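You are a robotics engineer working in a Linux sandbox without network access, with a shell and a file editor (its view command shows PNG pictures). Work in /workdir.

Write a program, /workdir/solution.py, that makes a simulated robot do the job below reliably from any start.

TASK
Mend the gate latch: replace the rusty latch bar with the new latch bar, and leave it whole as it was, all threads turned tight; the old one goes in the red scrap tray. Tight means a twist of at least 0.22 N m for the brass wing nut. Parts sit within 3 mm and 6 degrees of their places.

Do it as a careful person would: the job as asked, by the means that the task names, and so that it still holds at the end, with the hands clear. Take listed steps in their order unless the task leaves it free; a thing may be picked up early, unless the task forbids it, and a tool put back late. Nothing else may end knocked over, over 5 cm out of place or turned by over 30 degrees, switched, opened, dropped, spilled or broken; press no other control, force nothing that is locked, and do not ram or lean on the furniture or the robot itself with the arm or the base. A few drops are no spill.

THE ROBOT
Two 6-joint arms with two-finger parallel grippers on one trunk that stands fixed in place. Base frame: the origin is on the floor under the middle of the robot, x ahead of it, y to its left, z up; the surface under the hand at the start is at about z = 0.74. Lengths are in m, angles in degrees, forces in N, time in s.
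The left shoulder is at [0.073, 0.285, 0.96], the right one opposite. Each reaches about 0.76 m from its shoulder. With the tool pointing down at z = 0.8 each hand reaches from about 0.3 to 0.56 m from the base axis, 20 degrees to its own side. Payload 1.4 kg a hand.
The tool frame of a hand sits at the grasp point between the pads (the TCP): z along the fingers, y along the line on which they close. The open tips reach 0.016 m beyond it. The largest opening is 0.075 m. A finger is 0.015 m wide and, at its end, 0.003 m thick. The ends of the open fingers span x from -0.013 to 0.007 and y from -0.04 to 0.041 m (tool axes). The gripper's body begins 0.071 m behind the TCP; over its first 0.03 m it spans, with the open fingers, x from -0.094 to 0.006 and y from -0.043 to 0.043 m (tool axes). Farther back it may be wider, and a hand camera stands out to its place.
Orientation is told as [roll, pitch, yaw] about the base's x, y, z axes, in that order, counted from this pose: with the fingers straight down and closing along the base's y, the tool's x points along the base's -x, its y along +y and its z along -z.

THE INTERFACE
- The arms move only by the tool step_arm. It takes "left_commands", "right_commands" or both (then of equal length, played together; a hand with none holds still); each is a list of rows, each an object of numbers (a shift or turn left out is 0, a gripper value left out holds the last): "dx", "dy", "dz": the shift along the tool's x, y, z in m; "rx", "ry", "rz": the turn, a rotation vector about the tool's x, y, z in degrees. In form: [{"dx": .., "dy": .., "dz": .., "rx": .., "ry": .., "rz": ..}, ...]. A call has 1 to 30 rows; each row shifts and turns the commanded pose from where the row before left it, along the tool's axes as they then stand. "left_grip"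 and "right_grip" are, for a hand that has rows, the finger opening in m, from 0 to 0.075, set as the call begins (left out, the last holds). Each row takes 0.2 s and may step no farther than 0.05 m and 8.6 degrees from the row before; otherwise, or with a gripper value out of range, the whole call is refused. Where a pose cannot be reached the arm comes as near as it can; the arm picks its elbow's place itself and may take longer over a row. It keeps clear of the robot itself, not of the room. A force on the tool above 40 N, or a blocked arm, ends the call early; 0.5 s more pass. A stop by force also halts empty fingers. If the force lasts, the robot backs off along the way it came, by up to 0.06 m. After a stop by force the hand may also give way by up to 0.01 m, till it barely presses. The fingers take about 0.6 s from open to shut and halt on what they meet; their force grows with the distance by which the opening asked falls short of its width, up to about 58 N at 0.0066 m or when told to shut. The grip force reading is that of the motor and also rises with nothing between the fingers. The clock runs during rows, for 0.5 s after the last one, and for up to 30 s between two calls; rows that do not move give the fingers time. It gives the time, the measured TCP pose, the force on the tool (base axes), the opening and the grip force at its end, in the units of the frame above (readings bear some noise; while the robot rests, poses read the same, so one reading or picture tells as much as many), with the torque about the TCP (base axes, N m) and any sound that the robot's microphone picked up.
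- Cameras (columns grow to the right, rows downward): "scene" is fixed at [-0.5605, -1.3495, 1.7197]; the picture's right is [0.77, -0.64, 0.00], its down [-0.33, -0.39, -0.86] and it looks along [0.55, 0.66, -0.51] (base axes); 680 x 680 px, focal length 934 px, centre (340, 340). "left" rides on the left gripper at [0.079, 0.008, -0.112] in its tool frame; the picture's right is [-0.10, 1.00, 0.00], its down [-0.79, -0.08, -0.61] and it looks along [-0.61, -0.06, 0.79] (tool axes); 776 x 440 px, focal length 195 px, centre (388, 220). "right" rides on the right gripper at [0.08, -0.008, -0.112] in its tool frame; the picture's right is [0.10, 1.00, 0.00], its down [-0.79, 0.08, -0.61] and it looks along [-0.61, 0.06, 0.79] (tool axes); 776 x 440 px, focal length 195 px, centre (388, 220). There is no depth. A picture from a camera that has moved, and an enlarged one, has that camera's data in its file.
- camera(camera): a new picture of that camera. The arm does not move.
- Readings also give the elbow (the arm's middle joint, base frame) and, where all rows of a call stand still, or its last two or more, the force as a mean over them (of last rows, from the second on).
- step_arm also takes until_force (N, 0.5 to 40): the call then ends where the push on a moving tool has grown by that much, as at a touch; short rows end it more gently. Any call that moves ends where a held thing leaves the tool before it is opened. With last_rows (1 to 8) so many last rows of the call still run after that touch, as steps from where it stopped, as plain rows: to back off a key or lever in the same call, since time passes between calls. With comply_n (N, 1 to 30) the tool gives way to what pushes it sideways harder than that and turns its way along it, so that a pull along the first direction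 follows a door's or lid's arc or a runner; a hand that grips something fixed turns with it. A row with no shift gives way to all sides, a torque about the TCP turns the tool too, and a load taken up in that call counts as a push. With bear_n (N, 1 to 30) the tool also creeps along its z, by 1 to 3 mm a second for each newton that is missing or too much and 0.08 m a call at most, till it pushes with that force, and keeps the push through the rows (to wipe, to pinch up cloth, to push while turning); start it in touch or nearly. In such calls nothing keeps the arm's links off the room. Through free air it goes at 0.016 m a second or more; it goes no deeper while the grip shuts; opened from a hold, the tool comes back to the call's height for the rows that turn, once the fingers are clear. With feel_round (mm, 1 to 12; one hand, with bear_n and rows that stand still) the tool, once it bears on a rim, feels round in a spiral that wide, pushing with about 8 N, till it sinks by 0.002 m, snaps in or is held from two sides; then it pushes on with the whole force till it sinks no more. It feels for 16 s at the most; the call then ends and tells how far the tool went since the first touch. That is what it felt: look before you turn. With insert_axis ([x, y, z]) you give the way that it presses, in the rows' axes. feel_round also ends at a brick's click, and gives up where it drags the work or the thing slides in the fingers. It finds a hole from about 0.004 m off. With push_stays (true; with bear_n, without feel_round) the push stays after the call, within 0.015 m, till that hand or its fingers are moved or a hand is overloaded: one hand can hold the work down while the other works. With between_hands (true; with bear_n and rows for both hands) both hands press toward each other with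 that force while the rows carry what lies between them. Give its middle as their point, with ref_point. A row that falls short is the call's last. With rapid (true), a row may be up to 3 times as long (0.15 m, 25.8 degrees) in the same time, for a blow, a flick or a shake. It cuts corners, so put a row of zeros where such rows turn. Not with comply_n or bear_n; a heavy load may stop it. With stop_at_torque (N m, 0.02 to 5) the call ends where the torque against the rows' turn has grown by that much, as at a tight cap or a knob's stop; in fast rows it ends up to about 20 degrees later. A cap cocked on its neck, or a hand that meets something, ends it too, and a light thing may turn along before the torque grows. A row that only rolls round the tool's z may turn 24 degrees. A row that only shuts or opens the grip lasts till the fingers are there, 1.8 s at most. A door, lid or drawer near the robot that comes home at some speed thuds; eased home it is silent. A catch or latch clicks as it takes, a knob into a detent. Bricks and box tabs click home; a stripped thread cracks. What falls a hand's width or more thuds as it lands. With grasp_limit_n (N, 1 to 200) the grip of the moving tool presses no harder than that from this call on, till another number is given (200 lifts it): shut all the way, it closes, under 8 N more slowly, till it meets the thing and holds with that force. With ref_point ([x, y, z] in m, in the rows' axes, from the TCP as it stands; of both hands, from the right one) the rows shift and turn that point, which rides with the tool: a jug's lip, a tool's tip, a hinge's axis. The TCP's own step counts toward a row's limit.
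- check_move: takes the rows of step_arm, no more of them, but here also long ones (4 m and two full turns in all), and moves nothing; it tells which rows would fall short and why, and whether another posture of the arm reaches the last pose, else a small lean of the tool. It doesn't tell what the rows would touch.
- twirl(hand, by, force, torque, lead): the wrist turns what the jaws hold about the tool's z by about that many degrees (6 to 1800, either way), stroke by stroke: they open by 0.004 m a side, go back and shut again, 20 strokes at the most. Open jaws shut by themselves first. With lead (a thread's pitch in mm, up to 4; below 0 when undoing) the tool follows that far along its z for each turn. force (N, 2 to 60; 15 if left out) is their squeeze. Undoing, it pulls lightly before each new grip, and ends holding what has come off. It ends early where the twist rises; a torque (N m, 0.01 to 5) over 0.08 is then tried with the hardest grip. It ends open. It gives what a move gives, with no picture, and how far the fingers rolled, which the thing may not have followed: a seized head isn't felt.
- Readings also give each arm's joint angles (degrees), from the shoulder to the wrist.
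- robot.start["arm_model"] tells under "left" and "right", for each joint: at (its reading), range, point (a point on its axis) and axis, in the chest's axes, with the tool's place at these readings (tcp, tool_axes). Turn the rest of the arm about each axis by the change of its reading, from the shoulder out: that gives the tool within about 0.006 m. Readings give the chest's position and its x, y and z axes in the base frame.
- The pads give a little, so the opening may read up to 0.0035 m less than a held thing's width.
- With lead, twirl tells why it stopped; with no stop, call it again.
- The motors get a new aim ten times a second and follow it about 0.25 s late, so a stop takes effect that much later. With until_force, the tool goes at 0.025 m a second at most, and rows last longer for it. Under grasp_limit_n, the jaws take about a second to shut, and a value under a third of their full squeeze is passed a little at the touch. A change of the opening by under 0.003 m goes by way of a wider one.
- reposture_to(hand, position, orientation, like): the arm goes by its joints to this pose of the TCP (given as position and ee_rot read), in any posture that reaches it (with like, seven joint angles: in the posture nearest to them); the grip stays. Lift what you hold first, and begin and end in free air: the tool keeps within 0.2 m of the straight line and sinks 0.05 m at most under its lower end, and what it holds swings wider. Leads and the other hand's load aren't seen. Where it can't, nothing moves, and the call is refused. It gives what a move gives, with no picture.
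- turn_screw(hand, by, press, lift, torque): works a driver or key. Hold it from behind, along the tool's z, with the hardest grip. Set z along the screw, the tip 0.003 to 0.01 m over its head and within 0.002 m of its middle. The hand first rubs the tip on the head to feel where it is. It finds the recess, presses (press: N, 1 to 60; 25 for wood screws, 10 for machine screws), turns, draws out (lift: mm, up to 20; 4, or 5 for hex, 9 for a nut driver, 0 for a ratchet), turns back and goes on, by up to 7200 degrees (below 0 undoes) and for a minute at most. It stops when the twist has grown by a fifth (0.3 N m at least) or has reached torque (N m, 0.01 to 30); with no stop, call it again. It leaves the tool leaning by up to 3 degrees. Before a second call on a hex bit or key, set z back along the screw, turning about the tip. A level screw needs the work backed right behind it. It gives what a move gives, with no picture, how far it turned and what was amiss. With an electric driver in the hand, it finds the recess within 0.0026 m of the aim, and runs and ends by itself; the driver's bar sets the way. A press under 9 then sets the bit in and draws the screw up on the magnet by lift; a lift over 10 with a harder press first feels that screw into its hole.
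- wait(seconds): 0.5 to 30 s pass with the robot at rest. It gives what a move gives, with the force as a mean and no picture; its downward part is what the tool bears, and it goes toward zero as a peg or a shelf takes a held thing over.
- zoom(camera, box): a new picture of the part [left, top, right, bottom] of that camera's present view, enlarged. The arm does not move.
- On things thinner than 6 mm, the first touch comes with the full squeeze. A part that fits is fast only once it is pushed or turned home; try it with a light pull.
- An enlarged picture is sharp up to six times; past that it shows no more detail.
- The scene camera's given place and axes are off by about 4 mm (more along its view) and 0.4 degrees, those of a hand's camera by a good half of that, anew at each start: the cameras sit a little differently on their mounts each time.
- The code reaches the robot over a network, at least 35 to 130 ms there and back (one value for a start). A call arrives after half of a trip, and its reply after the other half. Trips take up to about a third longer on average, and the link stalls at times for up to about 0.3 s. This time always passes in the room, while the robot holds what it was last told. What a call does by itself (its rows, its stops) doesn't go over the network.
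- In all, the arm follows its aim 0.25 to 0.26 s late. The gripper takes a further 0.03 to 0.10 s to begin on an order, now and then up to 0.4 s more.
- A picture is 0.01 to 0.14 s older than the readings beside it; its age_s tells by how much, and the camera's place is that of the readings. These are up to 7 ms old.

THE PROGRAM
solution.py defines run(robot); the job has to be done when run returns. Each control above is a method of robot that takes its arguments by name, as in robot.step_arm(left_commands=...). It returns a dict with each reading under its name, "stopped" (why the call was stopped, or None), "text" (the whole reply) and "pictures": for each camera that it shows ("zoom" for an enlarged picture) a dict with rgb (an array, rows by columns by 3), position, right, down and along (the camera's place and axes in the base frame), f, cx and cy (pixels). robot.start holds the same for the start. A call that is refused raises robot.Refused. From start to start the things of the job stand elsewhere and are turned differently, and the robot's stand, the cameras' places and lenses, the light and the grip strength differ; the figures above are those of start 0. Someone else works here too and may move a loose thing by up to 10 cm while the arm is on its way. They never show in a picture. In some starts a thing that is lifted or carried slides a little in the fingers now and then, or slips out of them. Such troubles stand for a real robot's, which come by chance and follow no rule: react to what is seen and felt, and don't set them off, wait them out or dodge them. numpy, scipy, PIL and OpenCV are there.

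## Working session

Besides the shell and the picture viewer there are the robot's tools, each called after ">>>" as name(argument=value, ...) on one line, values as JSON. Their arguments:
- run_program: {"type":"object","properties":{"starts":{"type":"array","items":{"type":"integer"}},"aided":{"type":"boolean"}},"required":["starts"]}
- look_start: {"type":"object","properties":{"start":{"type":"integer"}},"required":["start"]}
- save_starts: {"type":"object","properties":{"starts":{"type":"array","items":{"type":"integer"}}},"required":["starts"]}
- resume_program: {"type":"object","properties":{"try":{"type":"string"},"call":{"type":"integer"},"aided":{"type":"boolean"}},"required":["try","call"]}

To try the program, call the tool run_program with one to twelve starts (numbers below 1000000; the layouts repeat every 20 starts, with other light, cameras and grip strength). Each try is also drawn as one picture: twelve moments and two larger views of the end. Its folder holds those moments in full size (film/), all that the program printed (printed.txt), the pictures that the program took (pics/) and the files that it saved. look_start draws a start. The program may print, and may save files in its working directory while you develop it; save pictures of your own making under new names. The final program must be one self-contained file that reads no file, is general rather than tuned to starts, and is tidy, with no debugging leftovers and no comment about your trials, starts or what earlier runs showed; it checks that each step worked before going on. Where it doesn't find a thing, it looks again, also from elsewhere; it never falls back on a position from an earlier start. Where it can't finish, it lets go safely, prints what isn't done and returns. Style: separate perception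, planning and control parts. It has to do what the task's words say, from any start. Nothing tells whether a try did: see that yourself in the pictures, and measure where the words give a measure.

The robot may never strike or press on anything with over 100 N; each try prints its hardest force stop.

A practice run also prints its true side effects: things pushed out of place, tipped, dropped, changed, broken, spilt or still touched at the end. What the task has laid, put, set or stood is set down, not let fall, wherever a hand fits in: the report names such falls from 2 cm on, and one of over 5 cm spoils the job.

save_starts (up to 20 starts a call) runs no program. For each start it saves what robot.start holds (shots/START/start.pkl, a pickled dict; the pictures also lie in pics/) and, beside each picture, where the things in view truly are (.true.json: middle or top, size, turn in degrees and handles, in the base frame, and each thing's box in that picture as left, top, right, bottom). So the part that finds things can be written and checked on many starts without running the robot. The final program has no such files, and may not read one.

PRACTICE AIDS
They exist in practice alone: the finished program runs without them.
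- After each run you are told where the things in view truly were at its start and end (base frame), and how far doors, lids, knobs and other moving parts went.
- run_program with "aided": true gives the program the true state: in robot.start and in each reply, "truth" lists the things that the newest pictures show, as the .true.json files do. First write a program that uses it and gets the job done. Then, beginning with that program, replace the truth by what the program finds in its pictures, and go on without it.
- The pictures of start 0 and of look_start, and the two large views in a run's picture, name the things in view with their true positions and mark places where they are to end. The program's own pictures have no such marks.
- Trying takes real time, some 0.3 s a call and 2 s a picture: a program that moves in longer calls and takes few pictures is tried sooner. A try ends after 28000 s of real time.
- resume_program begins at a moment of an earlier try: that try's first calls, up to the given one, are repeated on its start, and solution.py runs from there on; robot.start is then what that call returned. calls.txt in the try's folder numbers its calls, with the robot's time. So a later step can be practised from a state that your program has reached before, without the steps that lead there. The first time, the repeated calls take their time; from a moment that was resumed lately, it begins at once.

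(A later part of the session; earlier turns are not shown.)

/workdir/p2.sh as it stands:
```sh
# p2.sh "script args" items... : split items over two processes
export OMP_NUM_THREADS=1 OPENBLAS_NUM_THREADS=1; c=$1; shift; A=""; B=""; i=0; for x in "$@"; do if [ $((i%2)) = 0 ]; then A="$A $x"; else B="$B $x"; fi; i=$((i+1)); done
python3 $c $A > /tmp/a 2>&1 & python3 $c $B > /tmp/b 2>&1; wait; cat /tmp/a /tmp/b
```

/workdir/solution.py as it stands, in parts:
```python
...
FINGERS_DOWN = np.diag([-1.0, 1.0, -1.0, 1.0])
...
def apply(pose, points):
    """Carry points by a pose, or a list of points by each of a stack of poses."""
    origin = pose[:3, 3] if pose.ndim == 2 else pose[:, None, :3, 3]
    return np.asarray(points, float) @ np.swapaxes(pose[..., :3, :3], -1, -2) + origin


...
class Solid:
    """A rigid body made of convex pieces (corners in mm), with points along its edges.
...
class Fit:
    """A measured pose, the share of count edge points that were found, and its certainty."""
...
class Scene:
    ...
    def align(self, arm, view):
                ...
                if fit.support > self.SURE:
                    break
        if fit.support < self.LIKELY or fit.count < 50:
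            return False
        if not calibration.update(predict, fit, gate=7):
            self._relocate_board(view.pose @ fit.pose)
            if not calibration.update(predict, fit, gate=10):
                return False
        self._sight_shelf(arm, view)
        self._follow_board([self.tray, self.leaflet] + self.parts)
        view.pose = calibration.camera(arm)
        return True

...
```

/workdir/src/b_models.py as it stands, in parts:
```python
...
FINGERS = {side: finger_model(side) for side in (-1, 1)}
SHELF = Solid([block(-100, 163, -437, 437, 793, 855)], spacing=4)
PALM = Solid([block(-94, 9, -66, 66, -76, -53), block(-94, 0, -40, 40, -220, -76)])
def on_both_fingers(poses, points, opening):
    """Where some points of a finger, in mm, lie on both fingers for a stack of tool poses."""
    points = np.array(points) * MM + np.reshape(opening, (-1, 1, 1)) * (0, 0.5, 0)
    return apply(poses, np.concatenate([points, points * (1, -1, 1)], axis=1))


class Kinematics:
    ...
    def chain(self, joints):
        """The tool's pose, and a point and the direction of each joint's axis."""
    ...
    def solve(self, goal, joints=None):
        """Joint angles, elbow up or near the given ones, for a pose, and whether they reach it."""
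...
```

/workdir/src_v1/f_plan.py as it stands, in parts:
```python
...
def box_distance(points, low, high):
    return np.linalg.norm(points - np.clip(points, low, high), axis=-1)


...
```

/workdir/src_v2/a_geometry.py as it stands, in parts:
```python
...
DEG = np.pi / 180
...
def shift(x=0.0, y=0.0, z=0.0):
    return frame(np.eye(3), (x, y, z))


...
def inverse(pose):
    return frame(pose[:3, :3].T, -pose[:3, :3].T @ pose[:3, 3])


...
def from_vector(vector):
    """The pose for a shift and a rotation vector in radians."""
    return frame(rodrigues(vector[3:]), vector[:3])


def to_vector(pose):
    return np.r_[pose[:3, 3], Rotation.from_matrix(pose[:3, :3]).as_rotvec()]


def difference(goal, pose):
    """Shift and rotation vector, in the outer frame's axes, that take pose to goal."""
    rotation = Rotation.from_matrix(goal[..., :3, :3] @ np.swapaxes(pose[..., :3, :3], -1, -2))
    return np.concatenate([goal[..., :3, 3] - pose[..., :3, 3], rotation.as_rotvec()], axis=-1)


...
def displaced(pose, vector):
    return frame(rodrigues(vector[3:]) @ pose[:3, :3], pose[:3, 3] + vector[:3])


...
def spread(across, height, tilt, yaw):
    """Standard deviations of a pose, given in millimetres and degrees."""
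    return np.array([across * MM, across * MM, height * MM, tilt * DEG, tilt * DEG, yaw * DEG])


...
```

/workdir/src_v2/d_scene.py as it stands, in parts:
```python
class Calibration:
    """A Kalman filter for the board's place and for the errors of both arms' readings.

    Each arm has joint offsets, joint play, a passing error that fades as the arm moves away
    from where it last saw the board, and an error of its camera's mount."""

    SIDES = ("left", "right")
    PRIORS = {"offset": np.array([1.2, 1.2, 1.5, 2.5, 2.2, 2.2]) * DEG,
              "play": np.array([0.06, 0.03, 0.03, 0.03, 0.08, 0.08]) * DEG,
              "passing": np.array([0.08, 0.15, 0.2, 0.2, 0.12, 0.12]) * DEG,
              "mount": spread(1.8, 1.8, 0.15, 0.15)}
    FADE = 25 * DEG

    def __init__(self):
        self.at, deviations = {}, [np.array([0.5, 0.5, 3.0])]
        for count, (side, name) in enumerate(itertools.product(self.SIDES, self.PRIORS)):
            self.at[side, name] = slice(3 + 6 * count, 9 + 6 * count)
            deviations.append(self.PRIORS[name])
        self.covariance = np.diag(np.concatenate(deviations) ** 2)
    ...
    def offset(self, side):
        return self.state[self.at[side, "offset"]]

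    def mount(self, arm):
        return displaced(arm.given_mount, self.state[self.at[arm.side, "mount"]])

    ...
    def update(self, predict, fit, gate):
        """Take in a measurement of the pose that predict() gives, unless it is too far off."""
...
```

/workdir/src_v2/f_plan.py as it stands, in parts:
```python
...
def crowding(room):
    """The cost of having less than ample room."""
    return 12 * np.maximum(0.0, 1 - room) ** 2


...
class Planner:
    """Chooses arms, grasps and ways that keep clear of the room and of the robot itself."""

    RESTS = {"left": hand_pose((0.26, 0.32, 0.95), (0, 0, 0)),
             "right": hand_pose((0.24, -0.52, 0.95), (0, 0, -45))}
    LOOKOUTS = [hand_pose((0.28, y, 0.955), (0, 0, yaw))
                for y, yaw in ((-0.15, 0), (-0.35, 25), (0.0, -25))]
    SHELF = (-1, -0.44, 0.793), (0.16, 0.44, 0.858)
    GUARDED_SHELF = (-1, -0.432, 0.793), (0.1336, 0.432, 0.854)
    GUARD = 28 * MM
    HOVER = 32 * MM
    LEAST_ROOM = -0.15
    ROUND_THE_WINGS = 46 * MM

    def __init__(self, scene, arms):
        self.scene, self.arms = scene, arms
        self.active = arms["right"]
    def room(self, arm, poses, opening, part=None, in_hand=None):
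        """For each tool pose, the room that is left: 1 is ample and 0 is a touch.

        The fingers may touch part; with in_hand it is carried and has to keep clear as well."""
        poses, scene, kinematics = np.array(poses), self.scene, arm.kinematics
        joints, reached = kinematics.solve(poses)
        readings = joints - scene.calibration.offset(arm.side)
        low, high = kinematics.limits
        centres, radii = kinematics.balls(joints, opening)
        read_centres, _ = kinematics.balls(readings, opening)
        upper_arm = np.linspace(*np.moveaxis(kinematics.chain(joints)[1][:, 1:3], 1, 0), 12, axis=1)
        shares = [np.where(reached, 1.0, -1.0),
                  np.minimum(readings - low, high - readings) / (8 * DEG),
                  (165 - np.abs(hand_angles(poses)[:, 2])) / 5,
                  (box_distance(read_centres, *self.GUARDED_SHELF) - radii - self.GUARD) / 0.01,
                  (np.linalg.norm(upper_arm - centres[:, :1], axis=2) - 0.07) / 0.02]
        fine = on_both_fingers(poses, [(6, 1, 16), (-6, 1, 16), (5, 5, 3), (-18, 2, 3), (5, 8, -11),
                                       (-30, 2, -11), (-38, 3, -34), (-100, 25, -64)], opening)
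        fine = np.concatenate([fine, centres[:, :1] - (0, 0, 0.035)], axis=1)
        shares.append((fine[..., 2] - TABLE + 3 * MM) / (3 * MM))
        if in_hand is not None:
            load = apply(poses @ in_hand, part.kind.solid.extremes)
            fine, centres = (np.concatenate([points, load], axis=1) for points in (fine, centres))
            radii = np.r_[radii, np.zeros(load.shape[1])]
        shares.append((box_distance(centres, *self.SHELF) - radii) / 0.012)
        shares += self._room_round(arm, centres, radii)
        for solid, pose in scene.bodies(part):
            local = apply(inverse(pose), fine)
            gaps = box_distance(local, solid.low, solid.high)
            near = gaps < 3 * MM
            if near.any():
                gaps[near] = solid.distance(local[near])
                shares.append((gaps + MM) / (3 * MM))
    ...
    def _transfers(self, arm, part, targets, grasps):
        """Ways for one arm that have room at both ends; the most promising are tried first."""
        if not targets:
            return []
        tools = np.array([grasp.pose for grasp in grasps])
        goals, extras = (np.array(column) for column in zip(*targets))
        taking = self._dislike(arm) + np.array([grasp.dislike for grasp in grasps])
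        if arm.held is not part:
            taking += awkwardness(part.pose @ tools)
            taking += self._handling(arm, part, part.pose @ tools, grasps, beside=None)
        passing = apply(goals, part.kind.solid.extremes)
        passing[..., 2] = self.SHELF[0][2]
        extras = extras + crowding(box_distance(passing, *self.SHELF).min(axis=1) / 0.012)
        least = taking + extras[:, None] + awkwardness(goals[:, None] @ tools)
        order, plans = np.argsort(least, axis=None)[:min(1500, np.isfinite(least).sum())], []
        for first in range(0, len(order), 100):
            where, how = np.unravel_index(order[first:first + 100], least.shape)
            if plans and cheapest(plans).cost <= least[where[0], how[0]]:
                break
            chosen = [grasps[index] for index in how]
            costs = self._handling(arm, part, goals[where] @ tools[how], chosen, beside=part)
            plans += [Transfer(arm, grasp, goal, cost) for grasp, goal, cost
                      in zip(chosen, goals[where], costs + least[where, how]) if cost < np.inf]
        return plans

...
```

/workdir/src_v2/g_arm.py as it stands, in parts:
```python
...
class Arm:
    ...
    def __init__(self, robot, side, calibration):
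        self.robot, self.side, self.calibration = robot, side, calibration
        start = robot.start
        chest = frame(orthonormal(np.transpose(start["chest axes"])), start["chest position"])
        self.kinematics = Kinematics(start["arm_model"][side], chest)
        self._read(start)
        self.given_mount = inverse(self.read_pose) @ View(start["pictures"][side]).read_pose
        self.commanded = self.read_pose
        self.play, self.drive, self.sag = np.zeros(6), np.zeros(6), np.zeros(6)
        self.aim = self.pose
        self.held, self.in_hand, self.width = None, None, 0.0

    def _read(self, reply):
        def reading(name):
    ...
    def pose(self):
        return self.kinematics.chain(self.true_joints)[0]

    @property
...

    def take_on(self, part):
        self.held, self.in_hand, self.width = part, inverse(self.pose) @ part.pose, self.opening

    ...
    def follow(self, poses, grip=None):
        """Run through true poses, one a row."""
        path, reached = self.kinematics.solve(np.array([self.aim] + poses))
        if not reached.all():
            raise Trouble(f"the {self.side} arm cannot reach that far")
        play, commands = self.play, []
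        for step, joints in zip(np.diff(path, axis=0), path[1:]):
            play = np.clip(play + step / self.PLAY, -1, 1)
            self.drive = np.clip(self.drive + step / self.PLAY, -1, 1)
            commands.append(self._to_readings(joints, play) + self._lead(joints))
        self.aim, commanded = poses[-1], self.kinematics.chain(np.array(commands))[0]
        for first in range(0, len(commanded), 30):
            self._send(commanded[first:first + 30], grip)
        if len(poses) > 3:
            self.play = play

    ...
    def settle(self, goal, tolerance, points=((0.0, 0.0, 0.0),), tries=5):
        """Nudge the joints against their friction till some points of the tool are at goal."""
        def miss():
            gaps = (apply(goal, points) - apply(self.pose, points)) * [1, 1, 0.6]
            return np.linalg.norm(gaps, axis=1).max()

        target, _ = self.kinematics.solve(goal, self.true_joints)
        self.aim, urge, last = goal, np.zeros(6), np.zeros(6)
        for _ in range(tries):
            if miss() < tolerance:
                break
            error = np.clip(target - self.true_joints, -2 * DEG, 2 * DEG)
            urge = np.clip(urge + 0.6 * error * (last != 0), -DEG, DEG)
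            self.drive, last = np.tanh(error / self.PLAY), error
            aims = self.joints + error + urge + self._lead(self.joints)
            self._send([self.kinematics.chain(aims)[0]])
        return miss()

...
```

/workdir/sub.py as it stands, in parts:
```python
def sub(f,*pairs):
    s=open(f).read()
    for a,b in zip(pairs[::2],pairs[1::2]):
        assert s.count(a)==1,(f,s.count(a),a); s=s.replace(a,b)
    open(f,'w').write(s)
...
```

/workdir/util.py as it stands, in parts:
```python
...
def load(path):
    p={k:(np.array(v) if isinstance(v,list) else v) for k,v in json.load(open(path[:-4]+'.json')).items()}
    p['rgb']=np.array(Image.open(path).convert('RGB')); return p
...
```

```bash
cd /workdir; cat > t27.py <<'EOF'
from sn import *
from scipy.optimize import least_squares
C=pickle.load(open('cal010.pkl','rb'))
PL=np.array([.15,0,0,0,.05,.05])*DEG
models={'joint':(6,lambda k,q,pl,x:k.chain(q+x[:6]-PL*pl)[0],[]),
 'play':(12,lambda k,q,pl,x:k.chain(q+x[:6]-(PL+x[6:12])*pl)[0],np.ones(6)*.3*DEG),
 'tool':(12,lambda k,q,pl,x:k.chain(q+x[:6]-PL*pl)[0]@from_vector(x[6:12]),spread(5,5,3,3)),
 'base':(12,lambda k,q,pl,x:from_vector(x[6:12])@k.chain(q+x[:6]-PL*pl)[0],spread(30,30,2,2)),
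 'gain':(12,lambda k,q,pl,x:k.chain(q+x[:6]+x[6:12]*(q-k.home)-PL*pl)[0],np.ones(6)*.05)}
for run,B,D in C:
    print(run[9:],end=' ')
    for side,(k,mount,M) in D.items():
        if len(M)<5: continue
        print('|',end=' ')
        for name,(n,f,pr) in models.items():
            def res(x): return np.concatenate([to_vector(inverse(B)@f(k,q,pl,x)@displaced(mount,x[n:])@ft.pose)/spread(1,1,.3,.3) for q,pl,ft in M]+[x[n:]/spread(.5,.5,.15,.15),x[6:n]/pr])
            r=least_squares(res,np.zeros(n+6),loss='soft_l1',x_scale=.01); print(name,f'{np.sqrt(np.mean(r.fun**2)):.2f}',end=' ')
            if run[9:] in('36',) and side=='right' and name=='joint': keep=r.fun.reshape(-1,6)
            if name=='tool' and side=='right': t=r.x[6:12]*[1e3,1e3,1e3,57,57,57]
    print(t)
print(keep)
EOF
python3 t27.py | tr -s ' '
```

```text
22 | joint 0.80 play 0.59 tool 0.71 base 0.46 gain 0.49 | joint 0.80 play 0.65 tool 0.72 base 0.33 gain 0.56 [-1. 0.8 -1.2 0.1 -0.2 -0.2]
23 | joint 0.43 play 0.38 tool 0.35 base 0.30 gain 0.36 | joint 1.39 play 1.25 tool 0.99 base 0.22 gain 0.95 [ 2.1 -0.6 -1.5 -0.3 -0.5 0.2]
25 | joint 0.60 play 0.54 tool 0.53 base 0.39 gain 0.51 | joint 0.89 play 0.79 tool 0.72 base 0.46 gain 0.50 [ 1.7 0.3 -3. -0.3 -0.6 -0.1]
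27 | joint 0.48 play 0.31 tool 0.38 base 0.37 gain 0.31 | joint 1.88 play 1.61 tool 1.52 base 0.68 gain 1.11 [-2.2 3.9 0.8 0.6 -0.1 -0.9]
28 | joint 0.74 play 0.60 tool 0.52 base 0.36 gain 0.39 | joint 0.87 play 0.80 tool 0.73 base 0.27 gain 0.60 [ 2.1 -0.8 2.3 -0.1 -0.1 0.2]
29 | joint 0.75 play 0.69 tool 0.62 base 0.63 gain 0.55 | joint 0.96 play 0.89 tool 0.77 base 0.51 gain 0.64 [ 2.6 -1.7 -0.8 -0.4 -0.4 0.5]
30 | joint 0.49 play 0.38 tool 0.42 base 0.32 gain 0.34 | joint 1.00 play 0.93 tool 0.73 base 0.38 gain 0.49 [ 2. -0.9 -2.2 -0.5 -0.5 0.2]
32 | joint 0.90 play 0.42 tool 0.28 base 0.20 gain 0.29 [-4.5 -1.8 -2.3 0.7 -1.1 0.5]
34 | joint 0.85 play 0.49 tool 0.58 base 0.42 gain 0.49 | joint 1.19 play 1.15 tool 1.04 base 0.56 gain 0.78 [ 2.9 -0.9 -1.4 -0.1 -0.1 0.3]
35 | joint 0.55 play 0.29 tool 0.51 base 0.44 gain 0.50 | joint 0.60 play 0.51 tool 0.48 base 0.44 gain 0.47 [ 1.7 0.6 -1.7 -0.1 -0.3 -0.2]
36 | joint 0.73 play 0.61 tool 0.45 base 0.57 gain 0.62 | joint 2.74 play 2.40 tool 2.62 base 0.68 gain 1.98 [-8.5 2. -3.8 0.8 -1.1 -0.5]
39 | joint 0.47 play 0.34 tool 0.35 base 0.30 gain 0.29 | joint 0.84 play 0.73 tool 0.75 base 0.44 gain 0.52 [ 0.9 0.2 -0. -0.2 -0.4 -0. ]
[[ 7.8 -2.5 -1.9 -1.2 -1.4 0.4]
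 [ 7.3 -1.8 0.5 -0.5 -0.5 0.1]
 [-3.3 -0.5 1.3 0.9 2.1 -0.3]
 [ 8. -6.2 1.9 -2.9 -0.9 -0.1]
 [ 7.1 -1.5 1. -0.7 -0.5 -0.2]
 [ 7.2 -1.5 1.2 0.1 -0.7 -0.3]
 [ 0.1 -0.1 0.8 -0.1 0.3 0.1]
 [-0.2 0.7 1.5 0.4 0.4 0. ]
 [-6.2 -1.3 -1.9 -1.5 3.5 1.1]
 [-6.7 -1.3 -3.2 -1.1 2.2 -0.7]
 [ 1.7 0.8 0.2 1.2 0.1 -0.1]
 [ 1.4 0.1 -3.3 -0.6 0.9 -0.6]
 [-6.2 0.5 0. 0.4 1.7 -0.6]
 [-7.9 -1.2 -2.2 0.7 2.1 -0.7]
 [-4. 0.2 -5.6 1.9 2.8 -0.4]
 [-1.4 0.5 -0.3 2.5 -4.2 -0.3]]
```

```bash
cd /workdir; cat > t28.py <<'EOF'
from sn import *
from scipy.optimize import least_squares
C=pickle.load(open('cal010.pkl','rb'))
PL=np.array([.15,0,0,0,.05,.05])*DEG
for run,B,D in C:
    for side,(k,mount,M) in D.items():
        if len(M)<5 or side=='left' and run[9:] not in('34','27','35'): continue
        print(run[9:],side[0],end=' '); S=shift(*k.points[0])
        for pr in (spread(30,30,.01,.01),spread(.1,.1,3,.01),spread(30,30,3,.01)):
            f=lambda q,pl,x:S@from_vector(x[6:12])@inverse(S)@k.chain(q+x[:6]-PL*pl)[0]
            def res(x): return np.concatenate([to_vector(inverse(B)@f(q,pl,x)@displaced(mount,x[12:])@ft.pose)/spread(1,1,.3,.3) for q,pl,ft in M]+[x[12:]/spread(.5,.5,.15,.15),x[6:12]/pr,x[:6]/.1])
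            r=least_squares(res,np.zeros(18),loss='soft_l1',x_scale=.01); print(f'{np.sqrt(np.mean(r.fun**2)):.2f}',end=' '); x=r.x
        print(x[:6]/DEG,x[6:9]*1e3,x[9:11]/DEG,*[difference(f(M[i][0],0,x),k.chain(M[i][0])[0])[:3]*1e3 for i in(0,-1)])
EOF
python3 t28.py | tr -s ' '
```

```text
22 r 0.50 0.54 0.31 [ 0.1 0.2 0.4 0.9 -0.6 0.9] [ 5.7 -3. -2. ] [-0.1 -0.7] [-1.3 -2. -1. ] [ 0.4 -5.6 -1.9]
23 r 0.56 1.15 0.22 [-0.7 0.6 0. -2. -1.3 0.2] [-9.3 -0.2 1.6] [-0.2 -0.7] [-2.4 -2.8 0.3] [-2.1 3.5 -0.4]
25 r 0.71 0.56 0.44 [ 0.1 0.6 0.1 -1.1 -1. -0.2] [-3.2 -1.1 -1.8] [-0.3 -1.3] [-0.8 3. -0.3] [-1.6 2.5 -0.6]
27 l 0.43 0.45 0.40 [ 1.7 1.2 -3.1 3. 0.5 -5.8] [ 9.6 7.7 -3.3] [ 0.8 -0.1] [-0.6 4.9 -3.3] [-1.6 5. -3.7]
27 r 0.72 1.69 0.65 [ 0.2 0.7 0.1 3.8 0.3 -0.9] [15. 1.2 -2.7] [-0. -0.8] [-1.3 -2.6 0.7] [ 0.3 -8. -4.3]
28 r 0.42 0.78 0.27 [-0.5 0.5 -0.2 -1.7 -1.5 -4.5] [-8. 1.4 -0.7] [ 0. -0.8] [-0.4 -2.7 -0.3] [-3.6 5.3 2.3]
29 r 0.70 0.80 0.49 [-0.4 1. -0.6 -1. -1.9 -0.3] [-5.4 -3.4 -1.2] [-0. -1.] [-0.8 1.6 0.7] [-3. 3. -1.7]
30 r 0.64 0.76 0.37 [-0.5 1. -0.7 -0.5 -2.4 -0.7] [-5. -3.3 -2.6] [-0.1 -1.1] [-1.8 1.8 0.7] [-2.8 1.8 -0.6]
32 r 0.31 0.57 0.18 [-0.2 1. 1.4 0.6 -1.1 2.4] [ 9.1 -4.7 4.9] [-0.3 -0.7] [ 1.4 -0.5 -0.5] [-0. -5.2 -2.2]
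34 l 0.55 0.71 0.41 [-0.5 2.7 -2.3 6.9 -2. 1.1] [23.1 7. -4.1] [ 0.3 -1.5] [ 7.2 22.3 -8. ] [ 7.1 22.3 -11.2]
34 r 0.63 1.06 0.54 [ 0.1 0.8 -0.6 -1.7 0.4 3.1] [-9.4 -1.6 -1. ] [-0. -0.8] [-0.6 1. 0.1] [ 1.7 2.9 -0. ]
35 l 0.44 0.49 0.40 [ 0.7 0.2 0.4 2.6 -0.3 -1.5] [14.8 2.5 -2.8] [ 0.1 -0.7] [ 2. 10.1 -1.7] [ 2. 10.5 -2.7]
35 r 0.55 0.44 0.42 [ 0.1 0.5 -0.3 0.5 -0.1 0.9] [ 0.6 -1.6 -2.4] [-0. -0.8] [-0.9 -0.5 0.3] [ 1. -1.9 -1.1]
36 r 1.15 1.93 0.66 [ 1.1 1.2 0.5 3.8 1.9 -3.5] [19.1 2.1 -3.6] [-0.2 -1.6] [ 0.3 -5.4 -0.5] [ 9.6 -19.9 -8.7]
39 r 0.70 0.50 0.42 [ 0.8 0.6 0.4 -1.9 2.1 -0.4] [-5. 1.4 -0.1] [ 0.1 -1.1] [ 0.1 2.9 -1.6] [-0.8 4.4 -1.7]
```

```bash
cd /workdir; cat > /tmp/p.py <<'EOF'
import sys; sys.path.insert(0,'/workdir')
from sub import *
sub('src/d_scene.py','''    Each arm has joint offsets, joint play, a passing error that fades as the arm moves away
    from where it last saw the board, and an error of its camera's mount."""''','''    Each arm has joint offsets, joint play, a passing error that fades as the arm moves away
    from where it last saw the board, and errors of its own place and of its camera's mount."""''',
'np.array([1.2, 1.2, 1.5, 2.5, 2.2, 2.2]) * DEG','np.array([0.8, 0.9, 0.9, 3.0, 2.5, 3.0]) * DEG',
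'''              "mount": spread''','''              "stand": spread(25, 10, 0.8, 0.01),
              "mount": spread''',
'''    def mount(self, arm):''','''    def stand(self, side):
        """The shift and turn of the arm as a whole."""
        return SHOULDERS @ from_vector(self.state[self.at[side, "stand"]]) @ inverse(SHOULDERS)

    def anchor(self, arm):
        """Take in that the hand's position, unlike its turn, is read right to some millimetres."""
        def predict():
            return self.stand(arm.side) @ arm.kinematics.chain(joints + self.offset(arm.side))[0]

        ahead = SHOULDERS @ shift(0.29, arm.kinematics.points[0, 1]) @ FINGERS_DOWN
        joints, _ = arm.kinematics.solve(ahead)
        self.update(predict, Fit(ahead, information=np.diag(spread(2.5, 2, 90, 90) ** -2)), np.inf)

    def mount(self, arm):''')
sub('src/b_models.py',"SHELF = Solid(","SHOULDERS = shift(z=0.96)\nSHELF = Solid(")
sub('src/g_arm.py',"        self.aim = self.pose\n        self.held, self.in_hand, self.width = None, None, 0.0\n","        self.aim = self.pose\n        self.held, self.in_hand, self.width = None, None, 0.0\n        calibration.anchor(self)\n",
"        return self.kinematics.chain(self.true_joints)[0]\n","""        return self.calibration.stand(self.side) @ self.kinematics.chain(self.true_joints)[0]
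""","    def take_on(self",'''    def solve(self, poses, joints=None):
        """True joint angles for true poses, and whether these are reached."""
        return self.kinematics.solve(inverse(self.calibration.stand(self.side)) @ poses, joints)

    def take_on(self''',
"self.kinematics.solve(np.array([self.aim] + poses))","self.solve(np.array([self.aim] + poses))",
"self.kinematics.solve(goal, self.true_joints)","self.solve(goal, self.true_joints)")
sub('src/f_plan.py',"joints, reached = kinematics.solve(poses)","joints, reached = arm.solve(poses)",
"        fine = on_both_fingers(poses, [(6, 1, 16)","        centres = apply(scene.calibration.stand(arm.side), centres)\n        fine = on_both_fingers(poses, [(6, 1, 16)",
"    SHELF = (-1, -0.44, 0.793), (0.16, 0.44, 0.858)\n","",
"box_distance(centres, *self.SHELF)","box_distance(centres, SHELF.low, SHELF.high)",
"""        passing[..., 2] = self.SHELF[0][2]
        extras = extras + crowding(box_distance(passing, *self.SHELF).min(axis=1) / 0.012)
""","""        passing[..., 2] = SHELF.low[2]
        extras = extras + crowding(box_distance(passing, SHELF.low, SHELF.high).min(axis=1) / 0.012)
""")
EOF
python3 /tmp/p.py; sh mk.sh; sh p2.sh "t24.py 40" $(ls runs | grep ^010) | grep start; echo; sed -i 's/^        self._sight_shelf(arm, view)/        pass/' solution.py;  sh p2.sh "t24.py 40" $(ls runs | grep ^010) | grep start
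```

```text
010_start22 [ 2.3 -2.2 -0.4] 0 2 2 2 2 1 2 1 1 1 1 1 1 2
010_start25 [-0.2 -2.3 -0.2] 1 1 2 2 1 1 1 S1 2 2 2 1 S0 2 1 2 1 2
010_start28 [-0.8 -0.6  0.1] 1 2 1 S0 1 1 S1 1 2 1 1 0 1 1 1 1
010_start30 [-0.3 -0.6 -0.1] 1 1 2 2 0 1 2 S1 2 3 1 S0 1 2 1 2
010_start34 [ 0.9 -0.9 -0.1] 1 F 3 1 2 1 2 2 1 1 1 2 1 6
010_start36 [-0.2  0.4 -0.1] 1 3 S0 3 3 1 1 2 2 1 1 1 2 2 2 2 S1 1 1
010_start23 [ 1.3 -1.3  0.3] 1 1 1 1 2 1 2 1 1 1 1 1 1 1
010_start27 [ 2.  -1.   0.3] 1 3 2 1 2 2 1 2 3 2 1 1 2 2 4
010_start29 [-0.6 -0.6 -0.1] 1 1 2 1 S0 2 3 1 1 2 2 2 1 1 1 1 1
010_start32 [-0.7  0.4  0.2] 1 F 2 F 1 F 1 F 1
010_start35 [ 0.5 -0.9 -0.1] 0 2 1 1 2 1 1 S1 2 1 1 1 2 1 2
010_start39 [ 2.1  0.7 -0.5] 1 1 1 1 1 1 2 2 2 1 1 1 1 1 3

010_start22 [ 2.3 -2.2 -0.4] 0 2 2 2 2 1 2 1 1 1 1 1 1 2
010_start25 [ 1.4 -2.  -0.2] 1 1 2 2 1 1 1 2 2 2 1 2 1 2 1 2
010_start28 [ 1.  -0.7  0.1] 1 2 1 1 1 1 2 1 1 0 1 2 1 1
010_start30 [ 2.4 -0.7 -0. ] 1 1 2 2 0 1 2 2 3 1 1 3 1 2
010_start34 [ 0.9 -0.9 -0.1] 1 F 3 1 2 1 2 2 1 1 1 2 1 6
010_start36 [ 2.7  0.4 -0.6] 1 3 3 1 1 1 2 2 1 1 1 2 2 2 2 1 1
010_start23 [ 1.3 -1.3  0.3] 1 1 1 1 2 1 2 1 1 1 1 1 1 1
010_start27 [ 2.  -1.   0.3] 1 3 2 1 2 2 1 2 3 2 1 1 2 2 4
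010_start29 [ 1.1 -0.7 -0.3] 1 1 2 1 2 2 1 1 2 2 2 1 1 1 1 1
010_start32 [-0.7  0.4  0.2] 1 F 2 F 1 F 1 F 1
010_start35 [ 1.7 -0.9  0. ] 0 2 1 1 2 1 1 2 1 1 1 2 1 2
010_start39 [ 2.1  0.7 -0.5] 1 1 1 1 1 1 2 2 2 1 1 1 1 1 3
```

```bash
cd /workdir; ls; wc -l src/*.py; ls runs
```

```text
F.pkl
P1.pkl
ba.py
cal010.pkl
dev.py
exp0.py
exp1.py
exp2.py
mk.sh
mock.py
mont.py
mt.sh
p2.sh
par.sh
pics
pm.py
poses3.pkl
replay.py
runs
shots
sn.py
solution.py
src
src_old
src_v1
src_v2
start0
sub.py
t1.py
t10.py
t11.py
t12.py
t13.py
t14.py
t15.py
t16.py
t17.py
t18.py
t19.py
t2.py
t20.py
t21.py
t22.py
t23.py
t24.py
t25.py
t26.py
t27.py
t28.py
t3.py
t4.py
t5.py
t6.py
t7.py
t8.py
t9.py
tab.py
tr.sh
util.py
  225 src/a_geometry.py
  255 src/b_models.py
  241 src/c_fit.py
  104 src/d_scene.py
  237 src/e_scene.py
  324 src/f_plan.py
  148 src/g_arm.py
  229 src/h_job.py
  310 src/i_job.py
 2073 total
002_start13
002_start16
002_start2
003_start2
004_start10
004_start11
004_start4
004_start6
005_start10
006_start10
006_start5
007_start17
007_start6
008_start13
008_start17
008_start6
008_start7
009_start0
009_start1
009_start6
010_start22
010_start23
010_start25
010_start27
010_start28
010_start29
010_start30
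010_start32
010_start34
010_start35
010_start36
010_start39
```

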